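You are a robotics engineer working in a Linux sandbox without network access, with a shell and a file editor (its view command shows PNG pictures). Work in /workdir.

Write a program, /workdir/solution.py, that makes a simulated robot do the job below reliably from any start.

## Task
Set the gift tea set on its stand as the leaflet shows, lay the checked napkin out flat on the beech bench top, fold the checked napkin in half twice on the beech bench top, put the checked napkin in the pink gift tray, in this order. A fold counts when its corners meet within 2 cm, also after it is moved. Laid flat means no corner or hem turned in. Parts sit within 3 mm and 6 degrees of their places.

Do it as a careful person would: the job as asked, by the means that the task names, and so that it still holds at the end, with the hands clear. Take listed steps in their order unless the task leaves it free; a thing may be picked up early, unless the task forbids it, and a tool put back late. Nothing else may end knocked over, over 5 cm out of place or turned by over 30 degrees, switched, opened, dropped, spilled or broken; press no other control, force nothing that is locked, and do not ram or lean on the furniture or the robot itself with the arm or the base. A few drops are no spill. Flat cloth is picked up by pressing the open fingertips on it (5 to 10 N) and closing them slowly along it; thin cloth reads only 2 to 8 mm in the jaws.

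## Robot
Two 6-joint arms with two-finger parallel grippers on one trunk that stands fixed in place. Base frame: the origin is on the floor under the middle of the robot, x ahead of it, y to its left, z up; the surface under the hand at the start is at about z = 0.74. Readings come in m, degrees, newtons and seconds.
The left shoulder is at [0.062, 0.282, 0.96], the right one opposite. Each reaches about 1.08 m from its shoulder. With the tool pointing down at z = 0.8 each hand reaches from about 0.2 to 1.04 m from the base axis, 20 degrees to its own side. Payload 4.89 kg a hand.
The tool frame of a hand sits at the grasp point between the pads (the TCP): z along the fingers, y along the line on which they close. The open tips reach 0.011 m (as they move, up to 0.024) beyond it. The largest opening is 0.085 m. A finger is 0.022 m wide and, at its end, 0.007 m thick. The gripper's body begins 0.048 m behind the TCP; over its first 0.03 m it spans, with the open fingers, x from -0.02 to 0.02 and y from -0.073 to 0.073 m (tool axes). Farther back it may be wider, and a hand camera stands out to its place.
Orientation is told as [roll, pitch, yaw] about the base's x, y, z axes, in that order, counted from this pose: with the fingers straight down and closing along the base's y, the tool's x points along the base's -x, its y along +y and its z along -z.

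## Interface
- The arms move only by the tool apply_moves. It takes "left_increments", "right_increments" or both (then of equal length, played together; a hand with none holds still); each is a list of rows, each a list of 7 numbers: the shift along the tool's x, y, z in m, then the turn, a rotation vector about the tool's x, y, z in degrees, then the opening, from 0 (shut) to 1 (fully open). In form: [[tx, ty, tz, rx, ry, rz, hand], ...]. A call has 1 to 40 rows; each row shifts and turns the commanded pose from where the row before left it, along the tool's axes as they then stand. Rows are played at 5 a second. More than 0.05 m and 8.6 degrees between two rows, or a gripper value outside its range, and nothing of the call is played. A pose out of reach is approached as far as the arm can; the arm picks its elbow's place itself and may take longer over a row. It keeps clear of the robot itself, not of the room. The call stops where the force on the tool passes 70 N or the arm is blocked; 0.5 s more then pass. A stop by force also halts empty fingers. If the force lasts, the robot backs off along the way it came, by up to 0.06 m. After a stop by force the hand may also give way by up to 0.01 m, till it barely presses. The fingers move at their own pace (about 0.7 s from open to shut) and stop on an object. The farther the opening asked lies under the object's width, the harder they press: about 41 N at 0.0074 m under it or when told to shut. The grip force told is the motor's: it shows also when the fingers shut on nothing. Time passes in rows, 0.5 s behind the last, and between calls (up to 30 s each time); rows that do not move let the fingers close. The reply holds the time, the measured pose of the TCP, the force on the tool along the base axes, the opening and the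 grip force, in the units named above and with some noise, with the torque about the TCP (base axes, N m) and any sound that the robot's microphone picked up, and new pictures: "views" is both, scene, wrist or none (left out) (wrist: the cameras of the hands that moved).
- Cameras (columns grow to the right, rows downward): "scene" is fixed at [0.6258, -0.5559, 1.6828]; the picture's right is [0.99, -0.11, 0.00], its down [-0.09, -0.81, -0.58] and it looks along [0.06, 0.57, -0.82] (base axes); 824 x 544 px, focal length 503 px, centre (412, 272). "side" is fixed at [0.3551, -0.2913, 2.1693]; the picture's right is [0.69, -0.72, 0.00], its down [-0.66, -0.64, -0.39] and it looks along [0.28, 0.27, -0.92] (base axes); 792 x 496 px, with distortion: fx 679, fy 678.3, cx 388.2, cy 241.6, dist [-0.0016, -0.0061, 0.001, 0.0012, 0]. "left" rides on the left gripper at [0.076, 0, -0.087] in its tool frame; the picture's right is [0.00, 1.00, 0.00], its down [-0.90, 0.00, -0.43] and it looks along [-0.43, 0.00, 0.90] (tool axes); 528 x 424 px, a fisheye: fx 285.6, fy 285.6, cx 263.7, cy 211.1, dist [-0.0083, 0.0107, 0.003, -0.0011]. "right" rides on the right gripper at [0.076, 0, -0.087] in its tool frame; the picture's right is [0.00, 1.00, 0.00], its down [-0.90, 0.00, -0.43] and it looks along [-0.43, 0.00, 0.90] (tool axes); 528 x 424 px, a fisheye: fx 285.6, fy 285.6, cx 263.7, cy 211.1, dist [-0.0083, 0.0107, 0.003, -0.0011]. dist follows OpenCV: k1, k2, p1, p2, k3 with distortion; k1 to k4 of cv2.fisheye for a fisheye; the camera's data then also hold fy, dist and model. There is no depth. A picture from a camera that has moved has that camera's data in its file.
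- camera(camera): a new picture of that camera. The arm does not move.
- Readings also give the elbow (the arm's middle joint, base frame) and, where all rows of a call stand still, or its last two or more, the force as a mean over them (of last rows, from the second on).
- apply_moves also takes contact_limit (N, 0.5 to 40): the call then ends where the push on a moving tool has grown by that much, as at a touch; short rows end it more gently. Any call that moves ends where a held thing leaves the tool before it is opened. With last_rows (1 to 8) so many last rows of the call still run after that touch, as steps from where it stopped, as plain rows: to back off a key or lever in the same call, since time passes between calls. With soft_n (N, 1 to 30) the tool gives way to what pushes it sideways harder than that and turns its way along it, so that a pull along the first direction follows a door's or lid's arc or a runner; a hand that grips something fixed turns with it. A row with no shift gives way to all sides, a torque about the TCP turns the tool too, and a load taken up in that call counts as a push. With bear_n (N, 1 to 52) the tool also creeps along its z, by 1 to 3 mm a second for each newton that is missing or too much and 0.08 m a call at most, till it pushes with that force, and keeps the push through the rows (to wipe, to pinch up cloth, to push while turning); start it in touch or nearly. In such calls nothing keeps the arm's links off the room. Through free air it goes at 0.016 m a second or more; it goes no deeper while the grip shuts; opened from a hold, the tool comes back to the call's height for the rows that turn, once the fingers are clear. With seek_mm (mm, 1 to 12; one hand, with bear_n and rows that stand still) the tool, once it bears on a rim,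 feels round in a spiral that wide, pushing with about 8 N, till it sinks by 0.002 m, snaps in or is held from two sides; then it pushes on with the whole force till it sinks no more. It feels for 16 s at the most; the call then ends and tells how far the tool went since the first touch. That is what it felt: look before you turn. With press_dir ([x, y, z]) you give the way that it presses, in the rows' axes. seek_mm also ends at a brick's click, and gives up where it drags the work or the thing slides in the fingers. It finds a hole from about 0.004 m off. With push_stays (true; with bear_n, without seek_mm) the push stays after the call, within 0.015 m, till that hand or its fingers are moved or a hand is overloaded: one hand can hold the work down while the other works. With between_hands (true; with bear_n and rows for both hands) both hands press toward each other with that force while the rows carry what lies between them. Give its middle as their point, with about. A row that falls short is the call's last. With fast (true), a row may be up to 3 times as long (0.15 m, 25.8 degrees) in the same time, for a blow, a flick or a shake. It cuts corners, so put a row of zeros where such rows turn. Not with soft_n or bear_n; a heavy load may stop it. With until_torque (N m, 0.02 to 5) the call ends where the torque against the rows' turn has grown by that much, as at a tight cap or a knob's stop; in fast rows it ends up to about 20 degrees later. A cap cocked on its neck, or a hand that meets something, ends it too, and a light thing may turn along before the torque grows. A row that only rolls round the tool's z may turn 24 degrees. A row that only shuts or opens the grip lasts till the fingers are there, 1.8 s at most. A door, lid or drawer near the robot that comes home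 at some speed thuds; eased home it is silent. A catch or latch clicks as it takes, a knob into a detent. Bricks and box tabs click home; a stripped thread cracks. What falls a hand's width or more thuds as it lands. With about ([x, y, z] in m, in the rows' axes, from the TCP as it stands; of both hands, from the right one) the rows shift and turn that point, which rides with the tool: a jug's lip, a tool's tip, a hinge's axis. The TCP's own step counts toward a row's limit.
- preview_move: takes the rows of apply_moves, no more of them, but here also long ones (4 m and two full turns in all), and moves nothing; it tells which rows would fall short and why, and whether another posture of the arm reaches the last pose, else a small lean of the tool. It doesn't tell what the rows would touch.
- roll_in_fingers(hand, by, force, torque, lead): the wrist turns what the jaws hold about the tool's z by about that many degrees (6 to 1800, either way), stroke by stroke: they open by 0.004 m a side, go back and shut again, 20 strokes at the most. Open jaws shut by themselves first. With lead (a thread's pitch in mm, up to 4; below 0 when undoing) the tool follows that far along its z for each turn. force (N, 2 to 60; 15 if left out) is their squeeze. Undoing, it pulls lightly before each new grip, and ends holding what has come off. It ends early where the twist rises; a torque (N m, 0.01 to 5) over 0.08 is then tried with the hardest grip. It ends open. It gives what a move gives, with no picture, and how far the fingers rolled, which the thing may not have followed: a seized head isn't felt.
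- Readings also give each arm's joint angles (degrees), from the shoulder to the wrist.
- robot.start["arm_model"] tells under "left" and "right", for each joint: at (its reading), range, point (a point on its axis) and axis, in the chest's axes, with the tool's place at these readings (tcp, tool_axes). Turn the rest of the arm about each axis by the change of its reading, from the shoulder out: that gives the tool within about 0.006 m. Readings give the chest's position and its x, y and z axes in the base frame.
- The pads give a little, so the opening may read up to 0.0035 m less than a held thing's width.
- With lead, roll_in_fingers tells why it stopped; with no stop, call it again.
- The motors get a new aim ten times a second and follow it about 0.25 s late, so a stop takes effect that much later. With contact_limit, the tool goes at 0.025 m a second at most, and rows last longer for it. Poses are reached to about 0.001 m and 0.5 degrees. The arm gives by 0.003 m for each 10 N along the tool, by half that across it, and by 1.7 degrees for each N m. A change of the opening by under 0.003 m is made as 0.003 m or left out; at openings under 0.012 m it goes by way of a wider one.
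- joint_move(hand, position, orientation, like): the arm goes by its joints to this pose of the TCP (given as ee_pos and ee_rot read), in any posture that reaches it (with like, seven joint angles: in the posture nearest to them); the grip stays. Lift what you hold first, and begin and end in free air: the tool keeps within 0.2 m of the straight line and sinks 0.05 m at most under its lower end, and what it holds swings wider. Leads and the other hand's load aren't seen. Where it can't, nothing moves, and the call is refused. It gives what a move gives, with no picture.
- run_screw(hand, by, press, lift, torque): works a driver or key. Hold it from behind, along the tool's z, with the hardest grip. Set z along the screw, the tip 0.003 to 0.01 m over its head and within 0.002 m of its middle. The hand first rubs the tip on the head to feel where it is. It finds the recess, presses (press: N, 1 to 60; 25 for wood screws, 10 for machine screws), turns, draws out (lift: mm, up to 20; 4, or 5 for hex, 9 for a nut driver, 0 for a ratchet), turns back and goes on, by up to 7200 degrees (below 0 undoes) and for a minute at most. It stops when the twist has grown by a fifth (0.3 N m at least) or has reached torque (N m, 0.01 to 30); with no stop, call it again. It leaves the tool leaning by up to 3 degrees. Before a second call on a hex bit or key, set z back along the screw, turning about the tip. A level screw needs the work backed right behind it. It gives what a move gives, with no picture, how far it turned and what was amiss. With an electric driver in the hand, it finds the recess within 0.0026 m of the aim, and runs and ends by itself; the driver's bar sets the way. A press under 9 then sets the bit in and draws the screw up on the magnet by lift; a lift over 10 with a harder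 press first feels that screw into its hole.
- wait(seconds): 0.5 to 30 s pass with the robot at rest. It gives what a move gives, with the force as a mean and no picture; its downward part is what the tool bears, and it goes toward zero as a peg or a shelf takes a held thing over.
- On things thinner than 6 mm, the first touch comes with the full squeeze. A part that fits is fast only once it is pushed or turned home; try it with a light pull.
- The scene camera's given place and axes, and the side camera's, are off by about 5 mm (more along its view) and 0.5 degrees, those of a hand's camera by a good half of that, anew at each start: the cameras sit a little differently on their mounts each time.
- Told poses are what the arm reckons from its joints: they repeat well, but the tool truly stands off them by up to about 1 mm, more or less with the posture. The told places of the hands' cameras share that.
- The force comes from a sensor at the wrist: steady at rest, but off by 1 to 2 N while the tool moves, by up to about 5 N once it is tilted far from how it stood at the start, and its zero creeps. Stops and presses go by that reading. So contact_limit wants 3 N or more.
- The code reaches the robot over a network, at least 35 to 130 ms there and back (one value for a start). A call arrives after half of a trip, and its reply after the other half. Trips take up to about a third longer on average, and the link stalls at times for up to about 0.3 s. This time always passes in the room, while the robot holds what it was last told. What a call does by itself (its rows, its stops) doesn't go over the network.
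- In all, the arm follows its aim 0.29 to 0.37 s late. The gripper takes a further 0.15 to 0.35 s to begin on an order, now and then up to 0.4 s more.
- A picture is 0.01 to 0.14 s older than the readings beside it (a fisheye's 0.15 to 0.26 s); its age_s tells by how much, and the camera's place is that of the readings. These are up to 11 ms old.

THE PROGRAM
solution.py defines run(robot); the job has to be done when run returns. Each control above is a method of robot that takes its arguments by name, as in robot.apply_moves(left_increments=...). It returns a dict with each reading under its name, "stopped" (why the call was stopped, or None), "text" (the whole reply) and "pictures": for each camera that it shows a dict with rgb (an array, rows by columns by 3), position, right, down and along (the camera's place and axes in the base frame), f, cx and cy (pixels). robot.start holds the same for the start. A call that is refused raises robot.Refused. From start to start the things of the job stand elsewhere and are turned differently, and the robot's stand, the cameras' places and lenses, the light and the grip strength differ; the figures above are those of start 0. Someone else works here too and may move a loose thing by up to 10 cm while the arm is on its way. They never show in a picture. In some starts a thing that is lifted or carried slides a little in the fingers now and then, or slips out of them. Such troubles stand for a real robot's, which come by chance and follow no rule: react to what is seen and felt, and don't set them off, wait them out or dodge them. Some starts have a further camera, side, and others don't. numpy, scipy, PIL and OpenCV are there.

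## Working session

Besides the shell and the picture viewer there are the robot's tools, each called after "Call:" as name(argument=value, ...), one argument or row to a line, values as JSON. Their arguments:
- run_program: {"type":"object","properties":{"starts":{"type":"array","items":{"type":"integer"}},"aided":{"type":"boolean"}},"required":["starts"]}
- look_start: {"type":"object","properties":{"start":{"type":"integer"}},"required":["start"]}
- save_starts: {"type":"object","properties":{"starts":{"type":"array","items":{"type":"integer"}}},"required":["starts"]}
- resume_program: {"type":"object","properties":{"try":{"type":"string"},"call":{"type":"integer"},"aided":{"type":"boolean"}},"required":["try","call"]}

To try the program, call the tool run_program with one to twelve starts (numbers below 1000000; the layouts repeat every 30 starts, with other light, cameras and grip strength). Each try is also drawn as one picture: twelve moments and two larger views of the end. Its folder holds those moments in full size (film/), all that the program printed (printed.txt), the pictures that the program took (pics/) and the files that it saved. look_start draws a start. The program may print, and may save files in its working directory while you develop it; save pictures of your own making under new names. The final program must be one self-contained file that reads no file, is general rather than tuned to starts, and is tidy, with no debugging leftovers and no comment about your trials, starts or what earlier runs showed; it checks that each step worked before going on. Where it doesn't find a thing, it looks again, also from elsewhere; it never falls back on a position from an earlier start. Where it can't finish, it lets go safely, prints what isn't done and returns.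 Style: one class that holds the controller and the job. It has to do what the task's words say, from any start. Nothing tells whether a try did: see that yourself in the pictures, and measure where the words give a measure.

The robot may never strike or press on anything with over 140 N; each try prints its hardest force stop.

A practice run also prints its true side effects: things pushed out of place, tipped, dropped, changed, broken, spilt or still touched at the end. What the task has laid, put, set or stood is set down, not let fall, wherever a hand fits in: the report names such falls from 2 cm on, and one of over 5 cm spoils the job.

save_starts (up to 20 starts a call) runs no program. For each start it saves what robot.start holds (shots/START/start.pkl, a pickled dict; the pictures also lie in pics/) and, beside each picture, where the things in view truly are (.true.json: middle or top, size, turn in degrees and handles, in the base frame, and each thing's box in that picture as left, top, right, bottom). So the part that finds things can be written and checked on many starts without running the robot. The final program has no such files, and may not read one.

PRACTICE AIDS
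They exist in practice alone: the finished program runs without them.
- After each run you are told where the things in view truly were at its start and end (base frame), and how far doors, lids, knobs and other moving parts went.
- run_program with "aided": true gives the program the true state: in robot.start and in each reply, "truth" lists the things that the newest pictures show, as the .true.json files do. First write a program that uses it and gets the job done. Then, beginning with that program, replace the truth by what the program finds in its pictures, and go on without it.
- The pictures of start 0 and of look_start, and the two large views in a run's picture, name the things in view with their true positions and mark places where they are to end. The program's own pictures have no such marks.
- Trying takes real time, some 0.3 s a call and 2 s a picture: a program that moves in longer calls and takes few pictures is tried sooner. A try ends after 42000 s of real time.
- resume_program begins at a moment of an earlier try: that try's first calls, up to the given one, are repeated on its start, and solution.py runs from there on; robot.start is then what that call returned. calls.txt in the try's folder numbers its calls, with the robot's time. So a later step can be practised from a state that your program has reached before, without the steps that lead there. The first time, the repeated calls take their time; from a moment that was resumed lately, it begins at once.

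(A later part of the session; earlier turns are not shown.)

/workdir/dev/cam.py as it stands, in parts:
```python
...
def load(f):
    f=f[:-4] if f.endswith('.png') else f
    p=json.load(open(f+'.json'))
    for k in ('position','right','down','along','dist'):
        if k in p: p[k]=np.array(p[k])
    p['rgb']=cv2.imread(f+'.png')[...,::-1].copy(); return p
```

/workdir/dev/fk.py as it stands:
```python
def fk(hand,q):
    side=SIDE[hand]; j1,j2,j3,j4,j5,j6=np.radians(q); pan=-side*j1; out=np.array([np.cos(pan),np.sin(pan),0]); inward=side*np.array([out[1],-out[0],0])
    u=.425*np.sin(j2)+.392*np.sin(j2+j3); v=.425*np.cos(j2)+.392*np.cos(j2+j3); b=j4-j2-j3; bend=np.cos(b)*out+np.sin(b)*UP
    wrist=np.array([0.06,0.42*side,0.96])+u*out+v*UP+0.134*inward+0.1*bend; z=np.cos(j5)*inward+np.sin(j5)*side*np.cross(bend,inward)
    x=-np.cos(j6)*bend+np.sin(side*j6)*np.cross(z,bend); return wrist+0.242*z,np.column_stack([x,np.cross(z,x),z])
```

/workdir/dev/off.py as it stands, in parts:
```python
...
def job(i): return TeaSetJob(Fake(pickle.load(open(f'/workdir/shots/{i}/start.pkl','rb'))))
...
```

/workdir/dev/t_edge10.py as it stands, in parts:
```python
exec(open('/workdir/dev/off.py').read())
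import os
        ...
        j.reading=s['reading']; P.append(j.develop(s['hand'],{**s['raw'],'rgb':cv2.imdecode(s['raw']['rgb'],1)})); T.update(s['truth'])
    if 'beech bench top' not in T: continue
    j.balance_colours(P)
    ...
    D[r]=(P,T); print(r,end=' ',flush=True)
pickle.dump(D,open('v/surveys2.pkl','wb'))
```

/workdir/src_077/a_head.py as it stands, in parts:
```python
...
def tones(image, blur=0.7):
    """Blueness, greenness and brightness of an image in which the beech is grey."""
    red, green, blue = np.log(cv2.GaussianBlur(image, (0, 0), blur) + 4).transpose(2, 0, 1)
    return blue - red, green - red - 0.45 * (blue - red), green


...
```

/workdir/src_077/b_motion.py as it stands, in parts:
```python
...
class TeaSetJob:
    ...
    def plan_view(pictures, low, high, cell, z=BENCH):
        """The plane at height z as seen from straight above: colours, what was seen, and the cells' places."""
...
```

```bash
cd /workdir && grep -nE "NAP|close|area|flat|pinched|gap|pair|draw|second" runs/077_start110/log.txt | cut -c1-260 | head -60
```

```text
158:474.4 #211 area 0.293 (([0.0162, 0.0648, 0.0019, 0.0206]), 0.0437, ([0.2672, 0.2304, 0.0701, 0.19  ]))
159:474.4 #211 draw [ 0.6397 -0.055   0.742 ] 0.10676773867386646 True 90
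160:477.6 #213 shot 67 right tip_offset/pinch/draw_out ([[489, -31, 1], [582, -63, 6], [638, -58, 1], [493, 80, 1]], 0.29)
162:488.1 #216 pinched {'right': 0.002}
163:495.8 #219 shot 68 left look/see_napkin/spread_by_second ([[498, -64, 5], [527, -147, 2], [491, -226, 13], [584, -33, 1]], 0.27)
165:495.8 #220 second -0.9889549529865502 [ 0.5806 -0.0344  0.742 ] 0.2668769035795267
166:498.7 #222 shot 69 left tip_offset/pinch/spread_by_second ([[498, -64, 5], [527, -147, 2], [491, -226, 13], [584, -33, 1]], 0.27)
168:505.0 #225 pinched {'left': 0.002}
169:529.0 #242 gap 0.24347753450700269 [2.75 3.3  2.95 3.45 3.3  2.95 3.35 4.45] (45, 35, 45, 45, 0.05) {'left': 1.0, 'right': 1.0}
171:548.2 #248 area 0.939 (([0.0004, 0.0028, 0.0173, 0.0185]), 0.0022, ([0.2902, 0.2888, 0.2914, 0.2927]))
172:575.0 #258 shot 71 left look/see_closely/flatten ([[465, 22, 2], [470, -269, 2], [755, -266, 1], [735, -7, 1]], 0.98)
173:581.6 #261 shot 72 right look/see_closely/flatten ([[465, 22, 2], [470, -269, 2], [755, -266, 1], [735, -7, 1]], 0.98)
174:584.8 #263 shot 73 right look/see_closely/flatten ([[465, 22, 2], [470, -269, 2], [755, -266, 1], [735, -7, 1]], 0.98)
175:588.9 #265 shot 74 right look/see_closely/flatten ([[465, 22, 2], [470, -269, 2], [755, -266, 1], [735, -7, 1]], 0.98)
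176:592.4 #267 shot 75 right look/see_napkin/see_closely ([[465, 22, 2], [470, -269, 2], [755, -266, 1], [735, -7, 1]], 0.98)
177:592.4 #267 close [[ 0.4654  0.0213  0.742 ] [ 0.4675 -0.2676  0.742 ] [ 0.7585 -0.2778  0.742 ] [ 0.7577  0.0192  0.742 ]] [0.0001 0.0021 0.0135 0.0202] [0.2889 0.2912 0.297  0.2923]
178:592.4 #268 NAP close [[465, 22, 2], [470, -269, 2], [755, -266, 1], [735, -7, 1]] [260, 272, 285, 291, 373, 409] 0.98
179:610.9 #275 shot 76 left look/see_closely/flatten ([[465, 23, 2], [470, -268, 2], [755, -267, 1], [735, -7, 1]], 0.98)
180:617.5 #278 shot 77 right look/see_closely/flatten ([[465, 23, 2], [470, -268, 2], [755, -267, 1], [735, -7, 1]], 0.98)
181:620.7 #280 shot 78 right look/see_closely/flatten ([[465, 23, 2], [470, -268, 2], [755, -267, 1], [735, -7, 1]], 0.98)
182:627.4 #282 shot 79 right look/see_closely/flatten ([[465, 23, 2], [470, -268, 2], [755, -267, 1], [735, -7, 1]], 0.98)
183:630.9 #284 shot 80 right look/see_napkin/see_closely ([[465, 23, 2], [470, -268, 2], [755, -267, 1], [735, -7, 1]], 0.98)
184:630.9 #284 close [[ 0.4666  0.0224  0.742 ] [ 0.4691 -0.2661  0.742 ] [ 0.7596 -0.2774  0.742 ] [ 0.7599  0.0208  0.742 ]] [0.0005 0.0018 0.0136 0.0217] [0.2885 0.2908 0.2982 0.2933]
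185:630.9 #285 NAP close [[465, 23, 2], [470, -268, 2], [755, -267, 1], [735, -7, 1]] [261, 272, 285, 291, 372, 410] 0.98
188:632.9 #288 pair 1.5903655429596926 [(([0.4676, 0.0242, 0.742 ]), 0.52), (([ 0.4701, -0.2649,  0.742 ]), 0.27)]
189:637.6 #290 shot 82 left tip_offset/pinch/spread_by_pair ([[465, 23, 2], [470, -268, 2], [755, -267, 1], [735, -7, 1]], 0.98)
191:637.6 #291 shot 83 right tip_offset/pinch/spread_by_pair ([[465, 23, 2], [470, -268, 2], [755, -267, 1], [735, -7, 1]], 0.98)
193:644.6 #294 pinched {'left': 0.0016, 'right': 0.002}
194:660.2 #305 gap 0.254 [3.   3.4  3.35 3.8  5.6 ] (45, 35, 45, 45, 0.05) {'left': 1.0, 'right': -1.0}
196:678.9 #311 area 0.963 (([0.0208, 0.0097, 0.0156, 0.007 ]), 0.0014, ([0.2982, 0.2976, 0.293 , 0.2915]))
197:716.1 #325 shot 85 left look/see_closely/flatten ([[733, 40, 2], [730, -233, 5], [447, -234, 12], [450, 45, 8]], 1.0)
198:722.7 #328 shot 86 right look/see_closely/flatten ([[733, 40, 2], [730, -233, 5], [447, -234, 12], [450, 45, 8]], 1.0)
199:725.9 #330 shot 87 right look/see_closely/flatten ([[733, 40, 2], [730, -233, 5], [447, -234, 12], [450, 45, 8]], 1.0)
200:730.0 #332 shot 88 right look/see_closely/flatten ([[733, 40, 2], [730, -233, 5], [447, -234, 12], [450, 45, 8]], 1.0)
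201:733.5 #334 shot 89 right look/see_napkin/see_closely ([[733, 40, 2], [730, -233, 5], [447, -234, 12], [450, 45, 8]], 1.0)
202:733.5 #334 close [[ 0.4461  0.0542  0.742 ] [ 0.4403 -0.2429  0.742 ] [ 0.7368 -0.2425  0.742 ] [ 0.7388  0.0489  0.742 ]] [0.0074 0.0088 0.013  0.0113] [0.2972 0.2965 0.2914 0.2927]
203:733.5 #335 NAP close [[733, 40, 2], [730, -233, 5], [447, -234, 12], [450, 45, 8]] [273, 279, 283, 283, 395, 396] 1.0
204:733.5 #335 flat [[ 0.4461  0.0542  0.742 ] [ 0.4403 -0.2429  0.742 ] [ 0.7368 -0.2425  0.742 ] [ 0.7388  0.0489  0.742 ]]
205:733.5 #336 NAP flat [[733, 40, 2], [730, -233, 5], [447, -234, 12], [450, 45, 8]] [273, 279, 283, 283, 395, 396] 1.0
212:752.2 #343 pinched {'right': 0.002, 'left': 0.0004}
215:764.8 #348 area 0.964 (([0.0066, 0.0087, 0.0142, 0.0094]), 0.0015, ([0.2972, 0.295 , 0.2945, 0.2917]))
216:789.8 #358 shot 93 right look/see_closely/flatten ([[737, 40, 8], [729, -228, 1], [455, -237, 12], [455, 42, 9]], 1.0)
217:793.1 #360 shot 94 right look/see_closely/flatten ([[737, 40, 8], [729, -228, 1], [455, -237, 12], [455, 42, 9]], 1.0)
218:796.3 #362 shot 95 right look/see_closely/flatten ([[737, 40, 8], [729, -228, 1], [455, -237, 12], [455, 42, 9]], 1.0)
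219:799.5 #364 shot 96 right look/see_closely/flatten ([[737, 40, 8], [729, -228, 1], [455, -237, 12], [455, 42, 9]], 1.0)
220:799.5 #364 close [[ 0.4502  0.0485  0.742 ] [ 0.4497 -0.2474  0.742 ] [ 0.7472 -0.2447  0.742 ] [ 0.7435  0.0513  0.742 ]] [0.0088 0.0124 0.0179 0.0133] [0.2959 0.2975 0.296  0.2932]
221:799.5 #365 NAP close [[737, 40, 8], [729, -228, 1], [455, -237, 12], [455, 42, 9]] [268, 274, 279, 282, 385, 395] 1.0
222:825.6 #375 shot 97 right look/see_closely/flatten ([[738, 40, 8], [731, -228, 1], [458, -239, 9], [456, 40, 9]], 0.98)
223:829.1 #377 shot 98 right look/see_closely/flatten ([[738, 40, 8], [731, -228, 1], [458, -239, 9], [456, 40, 9]], 0.98)
224:832.4 #379 shot 99 right look/see_closely/flatten ([[738, 40, 8], [731, -228, 1], [458, -239, 9], [456, 40, 9]], 0.98)
225:835.6 #381 shot 100 right look/see_closely/flatten ([[738, 40, 8], [731, -228, 1], [458, -239, 9], [456, 40, 9]], 0.98)
226:835.6 #381 close [[ 0.4513  0.0473  0.742 ] [ 0.4521 -0.2493  0.742 ] [ 0.75   -0.2446  0.742 ] [ 0.7445  0.0531  0.742 ]] [0.0089 0.0134 0.0184 0.0143] [0.2966 0.298  0.2978 0.2933]
227:835.6 #382 NAP close [[738, 40, 8], [731, -228, 1], [458, -239, 9], [456, 40, 9]] [268, 273, 279, 282, 384, 395] 0.98
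230:839.2 #385 pair 0.5989040493092934 [(([0.4565, 0.0437, 0.742 ]), 0.02), (([ 0.4582, -0.2394,  0.742 ]), -0.05)]
231:849.0 #387 shot 102 left tip_offset/pinch/spread_by_pair ([[738, 40, 8], [731, -228, 1], [458, -239, 9], [456, 40, 9]], 0.98)
233:849.0 #388 shot 103 right tip_offset/pinch/spread_by_pair ([[738, 40, 8], [731, -228, 1], [458, -239, 9], [456, 40, 9]], 0.98)
235:859.4 #391 pinched {'left': 0.0023, 'right': 0.002}
236:869.9 #398 gap 0.23800000000000002 [2.95 3.5  4.6 ] (45, 35, 45, 45, 0.05) {'left': 1.0, 'right': -1.0}
238:888.2 #404 area 0.962 (([0.0178, 0.0094, 0.0137, 0.0112]), 0.0025, ([0.2969, 0.2973, 0.2937, 0.293 ]))
239:913.2 #414 shot 105 right look/see_closely/flatten ([[460, 41, 1], [486, -230, 9], [759, -220, 1], [746, 56, 1]], 0.99)
```

```bash
cd /workdir && cat > dev/t_edge11.py <<'EOF'
exec(open('/workdir/dev/off.py').read())
D=pickle.load(open('v/surveys2.pkl','rb')); j=job(0); R=[]
def edge2(positions, blue, pc):
    profile = np.clip(np.percentile(blue, pc, axis=1), -0.1, 0.6)
    drop = gaussian_filter1d((profile[:-6] - profile[6:]) * (profile[6:] < 0.15), 1.5)[:len(profile) // 2]
    return positions[3 + drop.argmax()] + 0.009, drop.max(), drop[np.abs(np.arange(len(drop))-drop.argmax())>10].max()
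for run,(P,T) in D.items():
    for p in P: p['rgb']=p['rgb'].astype(np.float32)
    image, seen, places = j.plan_view(P, (0.2, -0.7), (1.1, 0.8), 0.003)
    for p in P: p['rgb']=None
    blue, green, _ = tones(image); xs, ys = places[:, 0, 0], places[0, :, 1]; b=T['beech bench top'][0]['top']
    m=np.where(seen, blue, 0.5)
    f0=edge2(xs,m[:, (ys > -0.3) & (ys < 0.55)],35); r0=edge2(ys,m[(xs > f0[0]) & (xs < f0[0] + 0.45)].T,35)
    f1=edge2(xs,m[:, (ys > -0.3) & (ys < 0.55)],25); r1=edge2(ys,m[(xs > f1[0]) & (xs < f1[0] + 0.6)].T,20)
    row=[1000*(f0[0]-b[0]+0.39),f0[1],f0[2],1000*(f1[0]-b[0]+0.39),f1[1],f1[2],1000*(r0[0]-b[1]+0.625),r0[1],r0[2],1000*(r1[0]-b[1]+0.625),r1[1],r1[2],b[0]-0.39,b[1]-0.625]
    R.append(row)
    if max(abs(row[i]-10) for i in (0,3,6,9))>6: print(run,np.round(row,2))
R=np.array(R); np.set_printoptions(linewidth=200,suppress=True,precision=2)
print(np.percentile(R,[0,2,25,50,75,98,100],axis=0))
EOF
time OMP_NUM_THREADS=1 python3 dev/t_edge11.py
```

```text
042_start0 [-3.    0.35  0.1  -3.    0.35  0.08  1.    0.33  0.06  1.    0.4   0.03
  0.44 -0.38]
042_start11 [-3.    0.37  0.07 -3.    0.37  0.07  1.    0.37  0.03  1.    0.42  0.01
  0.44 -0.38]
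042_start15 [-2.    0.28  0.06 -2.    0.29  0.07  2.    0.33  0.05  2.    0.38  0.02
  0.34 -0.48]
042_start19 [-3.    0.32  0.06 -3.    0.32  0.06 -2.    0.31  0.03 -2.    0.36  0.02
  0.29 -0.53]
042_start20 [ 1.    0.28  0.06  1.    0.29  0.06 -1.    0.33  0.04 -1.    0.37  0.02
  0.34 -0.48]
042_start24 [-3.    0.36  0.07 -3.    0.36  0.07  1.    0.29  0.05 -2.    0.38  0.04
  0.44 -0.38]
042_start25 [-4.    0.29  0.07 -4.    0.28  0.08 -1.    0.35  0.04 -1.    0.4   0.03
  0.39 -0.33]
042_start3 [-2.    0.3   0.05 -2.    0.3   0.05  3.    0.34  0.03  3.    0.38  0.01
  0.34 -0.43]
042_start7 [-3.    0.35  0.06 -3.    0.35  0.06  2.    0.35  0.04 -1.    0.42  0.02
  0.44 -0.33]
042_start8 [-1.    0.32  0.1  -1.    0.32  0.07  1.    0.34  0.02  1.    0.4   0.01
  0.39 -0.38]
043_start1 [ 0.    0.37  0.07  0.    0.37  0.05 -1.    0.36  0.05 -1.    0.4   0.03
  0.44 -0.48]
043_start10 [-2.    0.32  0.06 -5.    0.31  0.06 -1.    0.33  0.04 -1.    0.38  0.01
  0.34 -0.48]
043_start12 [-3.    0.34  0.03 -3.    0.35  0.04  2.    0.33  0.03  2.    0.39  0.04
  0.44 -0.48]
043_start13 [-3.    0.3   0.06 -3.    0.3   0.06  0.    0.33  0.02  0.    0.35  0.05
  0.44 -0.43]
043_start14 [-5.    0.32  0.21 -5.    0.31  0.06  1.    0.32  0.04 -2.    0.4   0.02
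  0.34 -0.38]
043_start16 [ 0.    0.31  0.07 -3.    0.31  0.07  1.    0.32  0.02 -2.    0.38  0.02
  0.29 -0.38]
043_start2 [ 0.    0.32  0.06  0.    0.32  0.06  2.    0.32  0.04  2.    0.37  0.02
  0.29 -0.48]
043_start5 [-3.    0.25  0.05 -3.    0.27  0.06  0.    0.3   0.05  0.    0.32  0.02
  0.44 -0.43]
043_start6 [ 1.    0.33  0.06  1.    0.33  0.07  3.    0.33  0.02  0.    0.4   0.01
  0.34 -0.43]
043_start9 [-2.    0.3   0.05 -2.    0.29  0.05  4.    0.32  0.03  4.    0.37  0.02
  0.34 -0.53]
044_start17 [-3.    0.32  0.06 -3.    0.32  0.04 -1.    0.36  0.02 -1.    0.41  0.01
  0.44 -0.33]
044_start18 [-1.    0.33  0.05 -1.    0.33  0.05  2.    0.34  0.04  2.    0.38  0.03
  0.39 -0.48]
044_start21 [-3.    0.35  0.15 -3.    0.36  0.06  0.    0.36  0.03  0.    0.38  0.03
  0.44 -0.43]
044_start22 [ 0.    0.24  0.05 -3.    0.26  0.06  1.    0.28  0.03  1.    0.33  0.02
  0.29 -0.53]
044_start23 [-1.    0.31  0.04 -1.    0.34  0.05  4.    0.34  0.03  4.    0.39  0.03
  0.39 -0.53]
044_start26 [-1.    0.32  0.04 -1.    0.32  0.04  5.    0.33  0.05  5.    0.38  0.03
  0.39 -0.48]
044_start27 [ 0.    0.29  0.07  0.    0.29  0.07  2.    0.28  0.04  2.    0.35  0.02
  0.29 -0.48]
044_start28 [-2.    0.31  0.05 -2.    0.29  0.05  4.    0.33  0.03  4.    0.37  0.01
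  0.34 -0.53]
044_start29 [-5.    0.31  0.06 -5.    0.29  0.06  0.    0.33  0.06  0.    0.38  0.01
  0.34 -0.43]
045_start0 [-3.    0.35  0.1  -3.    0.35  0.08  1.    0.33  0.06  1.    0.4   0.03
  0.44 -0.38]
045_start12 [-3.    0.34  0.03 -3.    0.35  0.04  2.    0.33  0.03  2.    0.39  0.05
  0.44 -0.48]
045_start13 [-3.    0.3   0.06 -3.    0.3   0.06  0.    0.33  0.02  0.    0.36  0.05
  0.44 -0.43]
045_start16 [ 0.    0.31  0.07 -3.    0.31  0.07  1.    0.32  0.02 -2.    0.38  0.02
  0.29 -0.38]
045_start19 [-3.    0.32  0.06 -3.    0.32  0.06 -2.    0.31  0.03 -2.    0.36  0.02
  0.29 -0.53]
045_start2 [ 0.    0.32  0.06  0.    0.32  0.06  2.    0.32  0.04  2.    0.36  0.02
  0.29 -0.48]
045_start22 [-3.    0.25  0.05 -3.    0.25  0.06  1.    0.28  0.03  1.    0.33  0.02
  0.29 -0.53]
045_start24 [-3.    0.36  0.06 -3.    0.36  0.07  1.    0.29  0.05 -2.    0.38  0.03
  0.44 -0.38]
045_start28 [-2.    0.31  0.05 -2.    0.29  0.05  4.    0.33  0.03  4.    0.37  0.01
  0.34 -0.53]
045_start5 [-3.    0.25  0.05 -3.    0.27  0.06  0.    0.31  0.05  0.    0.32  0.02
  0.44 -0.43]
045_start7 [-3.    0.35  0.06 -3.    0.35  0.06  2.    0.35  0.04 -1.    0.42  0.02
  0.44 -0.33]
045_start9 [-2.    0.3   0.05 -2.    0.29  0.05  4.    0.33  0.03  4.    0.37  0.01
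  0.34 -0.53]
046_start0 [-3.    0.35  0.1  -3.    0.35  0.08  1.    0.33  0.05  1.    0.39  0.03
  0.44 -0.38]
046_start12 [-3.    0.34  0.03 -3.    0.35  0.04  2.    0.33  0.03  2.    0.39  0.04
  0.44 -0.48]
046_start13 [-3.    0.3   0.06 -3.    0.3   0.06  0.    0.33  0.02  0.    0.36  0.05
  0.44 -0.43]
046_start16 [ 0.    0.31  0.07 -3.    0.31  0.07  1.    0.32  0.02 -2.    0.38  0.02
  0.29 -0.38]
046_start19 [-3.    0.32  0.06 -3.    0.32  0.06 -2.    0.31  0.03 -2.    0.36  0.02
  0.29 -0.53]
046_start2 [ 0.    0.32  0.06  0.    0.32  0.06  2.    0.32  0.04  2.    0.37  0.02
  0.29 -0.48]
046_start22 [-3.    0.25  0.05 -3.    0.25  0.06  1.    0.28  0.03  1.    0.33  0.02
  0.29 -0.53]
046_start24 [-3.    0.36  0.06 -3.    0.36  0.07  1.    0.29  0.05 -2.    0.38  0.03
  0.44 -0.38]
046_start28 [-2.    0.31  0.05 -2.    0.3   0.05  4.    0.33  0.03  4.    0.37  0.01
  0.34 -0.53]
046_start5 [-3.    0.25  0.05 -3.    0.27  0.06  0.    0.31  0.05  0.    0.32  0.02
  0.44 -0.43]
046_start7 [-3.    0.35  0.06 -3.    0.36  0.06  2.    0.35  0.04 -1.    0.42  0.01
  0.44 -0.33]
046_start9 [-2.    0.3   0.05 -2.    0.29  0.05  4.    0.32  0.03  4.    0.37  0.01
  0.34 -0.53]
052_start1 [ 0.    0.37  0.07  0.    0.37  0.05 -1.    0.36  0.05 -1.    0.39  0.04
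  0.44 -0.48]
052_start10 [-2.    0.32  0.06 -2.    0.31  0.06 -1.    0.33  0.04 -1.    0.38  0.01
  0.34 -0.48]
052_start11 [-3.    0.37  0.07 -3.    0.37  0.07  1.    0.37  0.03  1.    0.42  0.01
  0.44 -0.38]
052_start14 [-5.    0.32  0.2  -5.    0.32  0.06  1.    0.32  0.04 -2.    0.39  0.02
  0.34 -0.38]
052_start16 [ 0.    0.31  0.07 -3.    0.31  0.07  1.    0.32  0.02 -2.    0.38  0.02
  0.29 -0.38]
052_start17 [-3.    0.32  0.06 -3.    0.32  0.04 -1.    0.36  0.02 -1.    0.41  0.01
  0.44 -0.33]
052_start18 [-1.    0.33  0.05 -1.    0.33  0.05  2.    0.34  0.04  2.    0.38  0.03
  0.39 -0.48]
052_start20 [ 1.    0.29  0.06  1.    0.29  0.06 -1.    0.33  0.04 -1.    0.37  0.02
  0.34 -0.48]
052_start3 [-2.    0.3   0.05 -2.    0.3   0.05  3.    0.33  0.03  3.    0.38  0.01
  0.34 -0.43]
052_start4 [-1.    0.34  0.06 -1.    0.35  0.06  1.    0.35  0.02  1.    0.41  0.02
  0.39 -0.38]
052_start6 [ 1.    0.33  0.06  1.    0.33  0.07  3.    0.33  0.02  0.    0.4   0.01
  0.34 -0.43]
052_start8 [-1.    0.32  0.09 -1.    0.32  0.07  1.    0.34  0.03  1.    0.4   0.02
  0.39 -0.38]
053_start15 [-2.    0.28  0.06 -2.    0.29  0.07  2.    0.33  0.05  2.    0.38  0.03
  0.34 -0.48]
053_start19 [-3.    0.32  0.06 -3.    0.32  0.06 -2.    0.31  0.03 -2.    0.36  0.02
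  0.29 -0.53]
053_start21 [-3.    0.35  0.14 -3.    0.36  0.06  0.    0.35  0.03  0.    0.38  0.03
  0.44 -0.43]
053_start23 [-1.    0.31  0.04 -1.    0.34  0.05  4.    0.34  0.04  4.    0.39  0.03
  0.39 -0.53]
053_start25 [-4.    0.29  0.07 -4.    0.28  0.08 -1.    0.35  0.04 -1.    0.41  0.03
  0.39 -0.33]
053_start26 [-1.    0.32  0.04 -1.    0.32  0.04  5.    0.33  0.04  5.    0.38  0.03
  0.39 -0.48]
053_start27 [ 0.    0.29  0.07  0.    0.29  0.07  2.    0.28  0.04  2.    0.35  0.02
  0.29 -0.48]
053_start29 [-5.    0.31  0.06 -5.    0.29  0.06  0.    0.33  0.06  0.    0.38  0.01
  0.34 -0.43]
053_start6 [ 1.    0.33  0.06  1.    0.33  0.07  3.    0.33  0.02  0.    0.39  0.01
  0.34 -0.43]
053_start9 [-2.    0.3   0.05 -2.    0.29  0.05  4.    0.32  0.03  4.    0.37  0.01
  0.34 -0.53]
061_start12 [-3.    0.34  0.03 -3.    0.35  0.04  2.    0.33  0.03 -1.    0.39  0.04
  0.44 -0.48]
061_start13 [-3.    0.3   0.06 -3.    0.3   0.06  0.    0.33  0.02  0.    0.36  0.05
  0.44 -0.43]
061_start15 [-2.    0.28  0.06 -2.    0.29  0.07  2.    0.33  0.05  2.    0.38  0.03
  0.34 -0.48]
061_start21 [-3.    0.35  0.15 -3.    0.36  0.06  0.    0.36  0.03  0.    0.38  0.03
  0.44 -0.43]
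061_start22 [-3.    0.25  0.05 -3.    0.25  0.06  1.    0.28  0.03  1.    0.33  0.02
  0.29 -0.53]
061_start24 [-3.    0.36  0.07 -3.    0.36  0.07  1.    0.29  0.05 -2.    0.38  0.03
  0.44 -0.38]
061_start28 [-2.    0.31  0.05 -2.    0.3   0.05  4.    0.33  0.03  4.    0.37  0.01
  0.34 -0.53]
061_start5 [-3.    0.25  0.05 -3.    0.27  0.06  0.    0.3   0.05  0.    0.32  0.02
  0.44 -0.43]
067_start0 [-3.    0.35  0.1  -3.    0.35  0.08  1.    0.33  0.06  1.    0.39  0.03
  0.44 -0.38]
067_start12 [-3.    0.34  0.03 -3.    0.35  0.03 -1.    0.35  0.03 -1.    0.39  0.04
  0.44 -0.48]
067_start13 [-3.    0.3   0.06 -3.    0.3   0.06  0.    0.33  0.02  0.    0.36  0.05
  0.44 -0.43]
067_start15 [-2.    0.28  0.06 -2.    0.29  0.07  2.    0.33  0.05  2.    0.38  0.02
  0.34 -0.48]
067_start21 [-3.    0.35  0.15 -3.    0.36  0.06  0.    0.35  0.03  0.    0.38  0.03
  0.44 -0.43]
067_start22 [ 0.    0.25  0.05 -3.    0.25  0.06  1.    0.28  0.03  1.    0.32  0.02
  0.29 -0.53]
067_start24 [-3.    0.36  0.06 -3.    0.36  0.07  1.    0.29  0.05 -2.    0.38  0.03
  0.44 -0.38]
067_start28 [-2.    0.31  0.05 -2.    0.29  0.05  4.    0.33  0.03  4.    0.37  0.01
  0.34 -0.53]
067_start5 [-3.    0.25  0.05 -3.    0.27  0.06  0.    0.3   0.05  0.    0.32  0.02
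  0.44 -0.43]
067_start7 [-3.    0.34  0.05 -3.    0.36  0.06  2.    0.35  0.04 -1.    0.42  0.01
  0.44 -0.33]
067_start8 [-1.    0.32  0.1  -1.    0.32  0.07  1.    0.34  0.03  1.    0.4   0.01
  0.39 -0.38]
068_start1 [ 0.    0.37  0.07  0.    0.37  0.05 -1.    0.36  0.05 -1.    0.4   0.03
  0.44 -0.48]
068_start11 [-3.    0.37  0.07 -3.    0.37  0.07  1.    0.37  0.03  1.    0.42  0.01
  0.44 -0.38]
068_start14 [-5.    0.32  0.21 -5.    0.31  0.06  1.    0.32  0.04 -2.    0.39  0.02
  0.34 -0.38]
068_start16 [ 0.    0.31  0.07 -3.    0.31  0.07  1.    0.32  0.02 -2.    0.38  0.02
  0.29 -0.38]
068_start19 [-3.    0.32  0.06 -3.    0.32  0.06 -2.    0.31  0.03 -2.    0.36  0.02
  0.29 -0.53]
068_start20 [ 1.    0.29  0.06  1.    0.29  0.06 -1.    0.33  0.04 -1.    0.37  0.02
  0.34 -0.48]
068_start25 [-4.    0.29  0.07 -4.    0.28  0.08 -1.    0.35  0.04 -1.    0.4   0.03
  0.39 -0.33]
068_start3 [-2.    0.3   0.05 -2.    0.3   0.05  3.    0.33  0.03  3.    0.38  0.01
  0.34 -0.43]
068_start4 [-1.    0.34  0.05 -1.    0.35  0.05  1.    0.35  0.02  1.    0.41  0.01
  0.39 -0.38]
068_start9 [-2.    0.3   0.05 -2.    0.29  0.05  4.    0.32  0.03  4.    0.37  0.01
  0.34 -0.53]
073_start32 [ 0.    0.37  0.07 -3.    0.38  0.07  2.    0.32  0.04 -1.    0.38  0.01
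  0.29 -0.48]
073_start36 [-2.    0.34  0.07 -2.    0.33  0.07  3.    0.33  0.02  0.    0.39  0.01
  0.34 -0.43]
073_start37 [ 0.    0.34  0.06  0.    0.34  0.06 -1.    0.36  0.05 -1.    0.42  0.02
  0.44 -0.33]
073_start38 [-1.    0.28  0.1  -1.    0.29  0.08  1.    0.35  0.02  1.    0.4   0.02
  0.39 -0.38]
073_start39 [-2.    0.31  0.06 -2.    0.29  0.05  1.    0.33  0.05  1.    0.39  0.01
  0.34 -0.53]
073_start42 [-3.    0.32  0.05 -3.    0.32  0.05 -1.    0.33  0.03 -1.    0.38  0.05
  0.44 -0.48]
073_start44 [ 1.    0.33  0.19 -2.    0.34  0.07  1.    0.36  0.04  1.    0.39  0.01
  0.34 -0.38]
073_start46 [ 0.    0.31  0.07 -3.    0.31  0.08 -2.    0.34  0.02 -2.    0.38  0.02
  0.29 -0.38]
073_start52 [ 0.    0.36  0.04  0.    0.36  0.05  4.    0.3   0.04  1.    0.39  0.02
  0.29 -0.53]
073_start53 [-1.    0.34  0.05 -1.    0.34  0.05  4.    0.29  0.06  1.    0.38  0.04
  0.39 -0.53]
073_start57 [ 0.    0.33  0.06  0.    0.33  0.06 -1.    0.33  0.03 -1.    0.38  0.01
  0.29 -0.48]
073_start58 [-2.    0.31  0.05 -2.    0.34  0.06  4.    0.27  0.06  1.    0.36  0.02
  0.34 -0.53]
074_start61 [ 0.    0.3   0.07 -3.    0.31  0.07 -1.    0.31  0.06 -1.    0.36  0.03
  0.44 -0.48]
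074_start63 [-2.    0.32  0.06 -5.    0.3   0.05  3.    0.35  0.02  3.    0.4   0.02
  0.34 -0.43]
074_start64 [-4.    0.31  0.06 -1.    0.32  0.06  1.    0.34  0.01  1.    0.4   0.01
  0.39 -0.38]
074_start70 [-2.    0.32  0.06 -2.    0.34  0.07 -1.    0.34  0.04 -1.    0.39  0.01
  0.34 -0.48]
074_start71 [-3.    0.36  0.1  -3.    0.33  0.08  1.    0.32  0.04  1.    0.4   0.03
  0.44 -0.38]
074_start77 [-3.    0.26  0.12 -3.    0.27  0.1  -1.    0.35  0.02 -1.    0.41  0.01
  0.44 -0.33]
074_start78 [-1.    0.35  0.05 -1.    0.36  0.06  2.    0.33  0.04 -1.    0.39  0.03
  0.39 -0.48]
074_start79 [ 0.    0.32  0.07 -3.    0.31  0.07  1.    0.33  0.03  1.    0.38  0.02
  0.29 -0.53]
074_start80 [-2.    0.28  0.07 -2.    0.27  0.06  5.    0.31  0.05  5.    0.37  0.02
  0.34 -0.48]
074_start85 [-1.    0.25  0.07 -4.    0.26  0.07 -1.    0.34  0.07  2.    0.4   0.02
  0.39 -0.33]
074_start86 [-1.    0.32  0.04 -1.    0.32  0.04  2.    0.31  0.04 -1.    0.38  0.05
  0.39 -0.48]
074_start89 [-2.    0.26  0.04 -2.    0.26  0.05  0.    0.32  0.02  0.    0.37  0.01
  0.34 -0.43]
075_start60 [ 0.    0.35  0.09  0.    0.36  0.08 -2.    0.35  0.04 -2.    0.42  0.02
  0.44 -0.38]
075_start62 [ 0.    0.27  0.07  0.    0.26  0.07 -1.    0.31  0.04 -1.    0.36  0.03
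  0.29 -0.48]
075_start65 [ 0.    0.35  0.13  0.    0.36  0.07  0.    0.35  0.05  0.    0.38  0.04
  0.44 -0.43]
075_start66 [-2.    0.32  0.06 -2.    0.32  0.07  3.    0.32  0.02  3.    0.37  0.01
  0.34 -0.43]
075_start67 [ 0.    0.32  0.05 -3.    0.34  0.06 -1.    0.36  0.06 -1.    0.42  0.01
  0.44 -0.33]
075_start68 [-1.    0.28  0.07 -1.    0.29  0.06  1.    0.3   0.02  1.    0.4   0.01
  0.39 -0.38]
075_start69 [-2.    0.34  0.05 -2.    0.34  0.05  4.    0.32  0.04  4.    0.37  0.01
  0.34 -0.53]
075_start72 [ 0.    0.34  0.05 -3.    0.35  0.05  2.    0.34  0.05 -1.    0.38  0.04
  0.44 -0.48]
075_start73 [ 0.    0.36  0.05  0.    0.37  0.05  0.    0.36  0.01  0.    0.39  0.04
  0.44 -0.43]
075_start74 [-5.    0.27  0.18 -5.    0.27  0.08 -2.    0.34  0.04 -2.    0.37  0.01
  0.34 -0.38]
075_start75 [-2.    0.27  0.06 -2.    0.27  0.06 -1.    0.32  0.04 -1.    0.36  0.02
  0.34 -0.48]
075_start76 [-3.    0.3   0.06 -3.    0.3   0.06 -2.    0.32  0.02 -2.    0.36  0.02
  0.29 -0.38]
077_start100 [-2.    0.35  0.06 -2.    0.35  0.07  2.    0.33  0.04  2.    0.38  0.01
  0.34 -0.48]
077_start102 [-3.    0.33  0.04 -3.    0.34  0.04 -1.    0.35  0.03 -1.    0.39  0.04
  0.44 -0.48]
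077_start109 [ 0.00e+00  2.90e-01  6.00e-02  0.00e+00  2.80e-01  6.00e-02  1.69e+02
  4.00e-02  4.00e-02  7.00e+00  3.00e-01  3.00e-02  2.90e-01 -5.30e-01]
077_start110 [-2.    0.33  0.05 -2.    0.34  0.06  5.    0.34  0.05  2.    0.41  0.02
  0.34 -0.48]
077_start111 [ 0.    0.34  0.12  0.    0.34  0.07  3.    0.36  0.03  3.    0.38  0.04
  0.44 -0.43]
077_start117 [ 0.    0.37  0.06 -3.    0.38  0.06  2.    0.33  0.03  2.    0.37  0.01
  0.29 -0.48]
077_start90 [ 0.    0.33  0.08  0.    0.34  0.07 -2.    0.34  0.03 -2.    0.4   0.02
  0.44 -0.38]
077_start92 [-3.    0.29  0.07 -3.    0.3   0.07  2.    0.27  0.04 -1.    0.33  0.03
  0.29 -0.48]
077_start95 [ 0.    0.35  0.07  0.    0.36  0.04  0.    0.36  0.04  0.    0.39  0.04
  0.44 -0.43]
077_start96 [-2.    0.32  0.06 -2.    0.33  0.07  3.    0.3   0.02  0.    0.38  0.01
  0.34 -0.43]
077_start97 [-3.    0.36  0.05 -3.    0.36  0.06 -1.    0.38  0.04 -1.    0.43  0.01
  0.44 -0.33]
077_start99 [-2.    0.29  0.05 -2.    0.29  0.05  4.    0.33  0.03  4.    0.38  0.02
  0.34 -0.53]
[[ -5.     0.24   0.03  -5.     0.25   0.03  -2.     0.04   0.01  -2.     0.3    0.01   0.29  -0.53]
 [ -5.     0.25   0.03  -5.     0.25   0.04  -2.     0.28   0.02  -2.     0.32   0.01   0.29  -0.53]
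 [ -3.     0.3    0.05  -3.     0.29   0.05   0.     0.32   0.03  -1.     0.37   0.01   0.34  -0.48]
 [ -2.     0.32   0.06  -3.     0.32   0.06   1.     0.33   0.03   0.     0.38   0.02   0.36  -0.43]
 [  0.     0.34   0.07  -1.     0.35   0.07   2.     0.34   0.04   2.     0.39   0.03   0.44  -0.38]
 [  1.     0.37   0.19   1.     0.37   0.08   5.     0.37   0.06   4.98   0.42   0.05   0.44  -0.33]
 [  1.     0.37   0.21   1.     0.38   0.1  169.     0.38   0.07   7.     0.43   0.05   0.44  -0.33]]
real	0m9.477s
user	0m7.888s
sys	0m2.161s
```

```bash
cd /workdir && cat > dev/t_edge11.py <<'EOF'
exec(open('/workdir/dev/off.py').read())
D=pickle.load(open('v/surveys2.pkl','rb')); j=job(0); R=[]
np.set_printoptions(linewidth=200,suppress=True,precision=2)
def edge2(positions, blue):
    profile = np.percentile(blue, 20, axis=1)
    drop = np.minimum(profile[:-6] - profile[6:], 0.5) * np.clip((0.45-profile[6:])/0.2,0,1)
    drop = gaussian_filter1d(drop, 1.5)[:len(profile) // 2]
    i=drop.argmax()
    return positions[3 + i] , drop.max(), drop[np.abs(np.arange(len(drop))-i)>10].max(), profile[max(0,i-2)], profile[i+9]
for run,(P,T) in D.items():
    for p in P: p['rgb']=p['rgb'].astype(np.float32)
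    image, seen, places = j.plan_view(P, (0.2, -0.7), (1.1, 0.8), 0.003)
    for p in P: p['rgb']=None
    blue, green, _ = tones(image); xs, ys = places[:, 0, 0], places[0, :, 1]; b=T['beech bench top'][0]['top']
    m=np.where(seen, blue, 0.5)
    f=edge2(xs,m[:, (ys > -0.3) & (ys < 0.55)]); r=edge2(ys,m[(xs > f[0]) & (xs < f[0] + 0.6)].T)
    near=blue[(xs>b[0]-0.37)&(xs<b[0]-0.2)][:,(ys>b[1]-0.615)&(ys<b[1]-0.4)]
    row=[1000*(f[0]-b[0]+0.39),*f[1:],1000*(r[0]-b[1]+0.625),*r[1:],np.percentile(near,10)]
    R.append(row)
    if '109' in run: print(run,np.round(row,2))
R=np.array(R)
print(np.percentile(R,[0,2,25,50,75,98,100],axis=0)); print(R.mean(0),R.std(0))
EOF
time OMP_NUM_THREADS=1 python3 dev/t_edge11.py; grep -nE "close|area|flat|pinched|offset|NAP" runs/077_start110/log.txt | cut -c1-230 | awk -F: '$1>239 && $1<275' | grep -v shot
```

```text
077_start109 [-12.     0.3    0.06   0.38   0.04  -5.     0.32   0.03   0.46   0.09   0.2 ]
[[-14.     0.25   0.04   0.3   -0.03 -13.     0.32   0.01   0.28  -0.09  -0.05]
 [-14.     0.25   0.04   0.3   -0.   -11.98   0.32   0.01   0.28  -0.09  -0.04]
 [-12.     0.29   0.06   0.36   0.02 -10.     0.38   0.01   0.42  -0.03   0.04]
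 [-12.     0.32   0.06   0.38   0.03  -9.     0.39   0.02   0.44  -0.     0.08]
 [-11.     0.36   0.07   0.4    0.05  -8.     0.4    0.03   0.45   0.01   0.1 ]
 [ -9.     0.39   0.09   0.43   0.07  -5.     0.43   0.05   0.48   0.03   0.14]
 [ -8.     0.39   0.09   0.45   0.11  -4.     0.43   0.05   0.48   0.09   0.2 ]]
[-11.56   0.32   0.06   0.38   0.03  -8.88   0.39   0.02   0.43  -0.01   0.07] [1.24 0.04 0.01 0.03 0.02 1.9  0.02 0.01 0.04 0.03 0.04]
244:926.4 #422 close [[ 0.7506  0.063   0.742 ] [ 0.4556  0.0499  0.742 ] [ 0.4694 -0.2465  0.742 ] [ 0.7636 -0.2312  0.742 ]] [0.0101 0.0088 0.0149 0.0132] [0.2953 0.2967 0.2946 0.2945]
245:926.4 #423 NAP close [[460, 41, 1], [486, -230, 9], [759, -220, 1], [746, 56, 1]] [272, 273, 276, 286, 387, 397] 0.99
251:958.4 #438 close [[ 0.7492  0.0618  0.742 ] [ 0.4555  0.0493  0.742 ] [ 0.4685 -0.2484  0.742 ] [ 0.7638 -0.2319  0.742 ]] [0.0098 0.0089 0.0107 0.0132] [0.2939 0.298  0.2957 0.2941]
252:958.4 #439 NAP close [[459, 40, 1], [476, -240, 7], [759, -221, 1], [745, 54, 1]] [275, 281, 284, 286, 398, 399] 1.0
253:958.4 #439 flat [[ 0.7492  0.0618  0.742 ] [ 0.4555  0.0493  0.742 ] [ 0.4685 -0.2484  0.742 ] [ 0.7638 -0.2319  0.742 ]]
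254:958.4 #440 NAP flat [[459, 40, 1], [476, -240, 7], [759, -221, 1], [745, 54, 1]] [275, 281, 284, 286, 398, 399] 1.0
258:967.8 #443 offset right [-0.0093  0.0088  0.    ] [ 0.7638 -0.2319  0.742 ]
260:967.8 #444 offset left [-0.0059 -0.0073  0.    ] [0.7492 0.0618 0.742 ]
261:978.2 #447 pinched {'right': 0.002, 'left': 0.0016}
262:978.2 #448 NAP pinched [[468, 39, 1], [485, -241, 9], [742, -212, 12], [730, 40, 12]] [252, 259, 262, 281, 372, 373] 0.96
264:982.8 #450 offset right [0.0076 0.0084 0.    ] [ 0.4769 -0.2423  0.742 ]
266:982.8 #451 offset left [ 0.0017 -0.0051  0.    ] [0.4644 0.0441 0.742 ]
267:982.8 #452 NAP aim [[463, 38, 1], [488, -240, 10], [531, -221, 71], [515, 32, 72]] [77, 88, 254, 277, 279, 280] 0.48
269:984.6 #454 NAP landed [[463, 38, 1], [490, -237, 13], [502, -215, 17], [482, 25, 15]] [25, 27, 241, 256, 262, 277] 0.48
270:989.0 #456 NAP released [[463, 39, 1], [487, -239, 10], [475, -222, 13], [476, 34, 12]] [18, 21, 256, 262, 273, 279] 0.5
273:1022.4 #469 NAP settled [[465, 40, 1], [488, -241, 8], [473, -231, 9], [467, 43, 9]] [9, 18, 271, 274, 282, 285] 0.5
real	0m8.665s
user	0m7.196s
sys	0m1.998s
```

```bash
cd /workdir && grep -h "preview" runs/07[3-7]_*/log.txt | grep -i "short" | cut -c1-420 | head -8; grep -h "preview" runs/077_*/log.txt | head -2 | cut -c1-400; cat dev/t_self2.py | head -30; cat dev/sim.py; grep -h TROUBLE runs/07[3457]_*/log.txt | sed -E 's/^[0-9.]+ #[0-9]+ //' | cut -c1-110 | sed -E 's/[0-9]+/N/g' | sort | uniq -c | sort -rn
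```

```text
939.8 #448 preview 3 14 [17, 17] left hand would fall short: row 5 (row 5: the arm would meet the other arm; short by 0.016 m and 4.0 degrees; another posture of the arm reaches the last pose)
939.8 #449 preview 3 14 [17, 17] left hand would fall short: row 5 (row 5: the arm would meet the other arm; short by 0.016 m and 4.0 degrees; another posture of the arm reaches the last pose)
939.8 #450 preview 3 14 [18, 18] left hand would fall short: row 5 (row 5: the arm would meet the other arm; short by 0.016 m and 4.0 degrees; another posture of the arm reaches the last pose)
939.8 #451 preview 3 14 [17, 17] left hand would fall short: row 5 (row 5: the arm would meet the other arm; short by 0.016 m and 4.0 degrees; another posture of the arm reaches the last pose)
939.8 #452 preview 3 14 [17, 17] left hand would fall short: row 5 (row 5: the arm would meet the other arm; short by 0.016 m and 4.0 degrees; another posture of the arm reaches the last pose)
939.8 #453 preview 3 14 [18, 18] left hand would fall short: row 5 (row 5: the arm would meet the other arm; short by 0.016 m and 4.0 degrees; another posture of the arm reaches the last pose)
939.8 #454 preview 3 14 [17, 17] left hand would fall short: row 5 (row 5: the arm would meet the other arm; short by 0.016 m and 4.0 degrees; another posture of the arm reaches the last pose)
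939.8 #455 preview 3 14 [17, 17] left hand would fall short: row 5 (row 5: the arm would meet the other arm; short by 0.016 m and 4.0 degrees; another posture of the arm reaches the last pose)
445.8 #202 preview 3 8 [11] every row is in reach
499.8 #222 preview 3 14 [17, 17] every row is in reach
exec(open('/workdir/dev/off.py').read()); exec(open('/workdir/dev/fk.py').read())
import re,collections
D=pickle.load(open('runs/083_start100/prev.pkl','rb')); M={}; N={}
for h,Q,t in D:
    m=re.search(r'short: row ([\d, ]+)',t); bad=[int(x) for x in m[1].replace(',',' ').split()] if m else []
    if Q[-1,2]==80: M[h,int(Q[-1,3]),int(Q[-1,5])]='  R' if 'REF' in t else '  .' if not bad else '  !' if bad[0]<6 else '%3d'%Q[bad[0]-1,4]
    else:
        ok=[Q[b-1,4] for b in bad if b>5 and reach(h,*fk(h,Q[b-1]))]; N.setdefault((int(Q[-1,2]),int(Q[-1,3])),[]).extend(ok)
if __name__=='__main__':
  print('      ',' '.join('%3d'%abs(k) for k in range(-165,166,15)))
  for h in SIDE:
    for j4 in (-15,0,15,30,45,60,90,120,150,180,210,240,260): print(h[0],'%4d'%j4,' '.join(M[h,j4,k] for k in range(-165,166,15)))
  for j3 in range(100,165,10): print(j3,' '.join('%d:%d-%d'%(j4,min(N[j3,j4]),max(N[j3,j4])) for j4 in range(-30,270,20) if N[j3,j4]))
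# kinematic dry run: a robot that only moves, and shows the saved pictures of a run
exec(open('dev/off.py').read())
class Dry:
    class Refused(Exception): pass
    def __init__(s,reading): s.start=dict(reading); s.r=dict(reading); s.r['stopped']=None; s.r['text']=''
    def preview_move(s,**k): return {'text':'every row is in reach'}
    def camera(s,camera): return {'pictures':{camera:None}}
    def apply_moves(s,**k):
        for h in SIDE:
            if h+'_increments' in k:
                p=np.array(s.r[h+'_ee_pos']); A=Rotation.from_euler('xyz',s.r[h+'_ee_rot'],degrees=True).as_matrix()@np.diag([-1.,1,-1])
                for row in k[h+'_increments']:
                    assert np.linalg.norm(row[:3])<=0.05 and np.linalg.norm(row[3:6])<=8.6
                    p=p+A@row[:3]; A=A@Rotation.from_rotvec(row[3:6],degrees=True).as_matrix()
                    if not arm(h,p,A): print('UNREACH',h,p)
                s.r[h+'_ee_pos']=p; s.r[h+'_ee_rot']=Rotation.from_matrix(A@np.diag([-1.,1,-1])).as_euler('xyz',degrees=True); s.r[h+'_opening']=max(0.002,row[6]*0.085)
        return dict(s.r)
     24 TROUBLE Trouble('no second corner is in reach')
     23 TROUBLE step N Trouble("the napkin's edges do not meet")
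     14 TROUBLE Trouble('the pot is not where it was')
     14 TROUBLE Trouble('the cup is not where it was')
     12 TROUBLE Trouble('the fingers met something on their way to the cup')
     11 TROUBLE Trouble('a pinch came up empty')
      9 TROUBLE Trouble('the napkin is out of reach')
      8 TROUBLE Trouble('a move was stopped: stopped in row N (left hand): the held thing left the tool; the commande
      6 TROUBLE Trouble('the left hand fell short of its place')
      5 TROUBLE Trouble('a move was stopped: stopped in row N (left hand): the held thing left the tool; the commanded
      4 TROUBLE Trouble('the napkin is not where it was seen')
      3 TROUBLE step N Trouble('a move was stopped: stopped in row N (right hand): the force on the tool passed its l
      2 TROUBLE step N Trouble('a move was stopped: stopped in row N (right hand): the force on the tool passed its li
      1 TROUBLE step N Trouble('the napkin could not be slid over the edge')
      1 TROUBLE step N Trouble('the arm does not reach to slide the napkin')
      1 TROUBLE step N Trouble('a pinch came up empty')
      1 TROUBLE step N Trouble('a move was stopped: stopped in row N (right hand): the arm was blocked (forearm on the
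      1 TROUBLE Trouble('the stand is not where it was')
      1 TROUBLE Trouble('a move was stopped: stopped in row N (right hand): the held thing left the tool; the command
      1 TROUBLE Trouble('a move was stopped: stopped in row N (left hand): the arm was blocked; the commanded pose is 
      1 TROUBLE Trouble('a move was stopped: stopped in row N (left hand): the arm was blocked (forearm on something o
      1 TROUBLE Trouble('a move was stopped: stopped in row N (left hand): the arm was blocked (arm near the other ar
```

```bash
cd /workdir && grep -E "TROUBLE.*(blocked|fell short)" runs/07[3457]_*/log.txt | cut -c1-260; grep -h "preview" runs/07[3-7]_*/log.txt | grep -i "short" | sed -E 's/^.*\] //; s/row [0-9, ]+/row N/g' | cut -c1-130| sort | uniq -c | sort -rn | head -12
```

```text
runs/073_start36/log.txt:385.2 #168 TROUBLE Trouble('the left hand fell short of its place')
runs/074_start64/log.txt:961.4 #475 TROUBLE Trouble('the left hand fell short of its place')
runs/074_start80/log.txt:95.7 #34 TROUBLE Trouble('a move was stopped: stopped in row 2 (left hand): the arm was blocked; the commanded pose is now the measured one')
runs/075_start62/log.txt:885.0 #446 TROUBLE Trouble('the left hand fell short of its place')
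runs/075_start72/log.txt:773.5 #352 TROUBLE Trouble('the left hand fell short of its place')
runs/077_start100/log.txt:392.1 #184 TROUBLE Trouble('the left hand fell short of its place')
runs/077_start100/log.txt:394.7 #186 TROUBLE Trouble('a move was stopped: stopped in row 1 (left hand): the arm was blocked (forearm on something outside); the commanded pose is now the measured one')
runs/077_start109/log.txt:2610.7 #1372 TROUBLE Trouble('a move was stopped: stopped in row 12 (left hand): the arm was blocked (arm near the other arm); the commanded pose is now the measured one')
runs/077_start109/log.txt:4629.4 #2452 TROUBLE step 1 Trouble('a move was stopped: stopped in row 9 (right hand): the arm was blocked (forearm on the other arm); the commanded pose is now the measured one')
runs/077_start117/log.txt:1124.1 #748 TROUBLE Trouble('the left hand fell short of its place')
    234 right hand would fall short: row N(row N: the arm would meet the other arm; short by 0.013 m and 0.0 degrees; another posture of t
     80 left hand would fall short: row N(row N: the arm would meet the other arm; short by 0.012 m and 2.0 degrees; another posture of th
     58 left hand would fall short: row N(row N: the arm would meet the other arm; short by 0.027 m and 6.0 degrees; another posture of th
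     57 left hand would fall short: row N(row N: the arm would meet the other arm; short by 0.016 m and 4.0 degrees; another posture of th
     40 left hand would fall short: row N(row N: the arm would meet the other arm; short by 0.008 m and 2.0 degrees; another posture of th
     38 left hand would fall short: row N(row N: the arm would meet the other arm; short by 0.02 m and 5.0 degrees; another posture of the
     37 left hand would fall short: row N(row N: the arm would meet the other arm; short by 0.019 m and 4.0 degrees; another posture of th
     35 left hand would fall short: row N(row N: the arm would meet the other arm; short by 0.031 m and 8.0 degrees; another posture of th
     35 left hand would fall short: row N(row N: the arm would meet the other arm; short by 0.01 m and 3.0 degrees; another posture of the
     29 left hand would fall short: row N(row N: the arm would meet the other arm; short by 0.026 m and 7.0 degrees; another posture of th
     20 left hand would fall short: row N(row N: the arm would meet the other arm; short by 0.055 m and 12.0 degrees; another posture of t
     20 left hand would fall short: row N(row N: the arm would meet the other arm; short by 0.054 m and 13.0 degrees; another posture of t
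```

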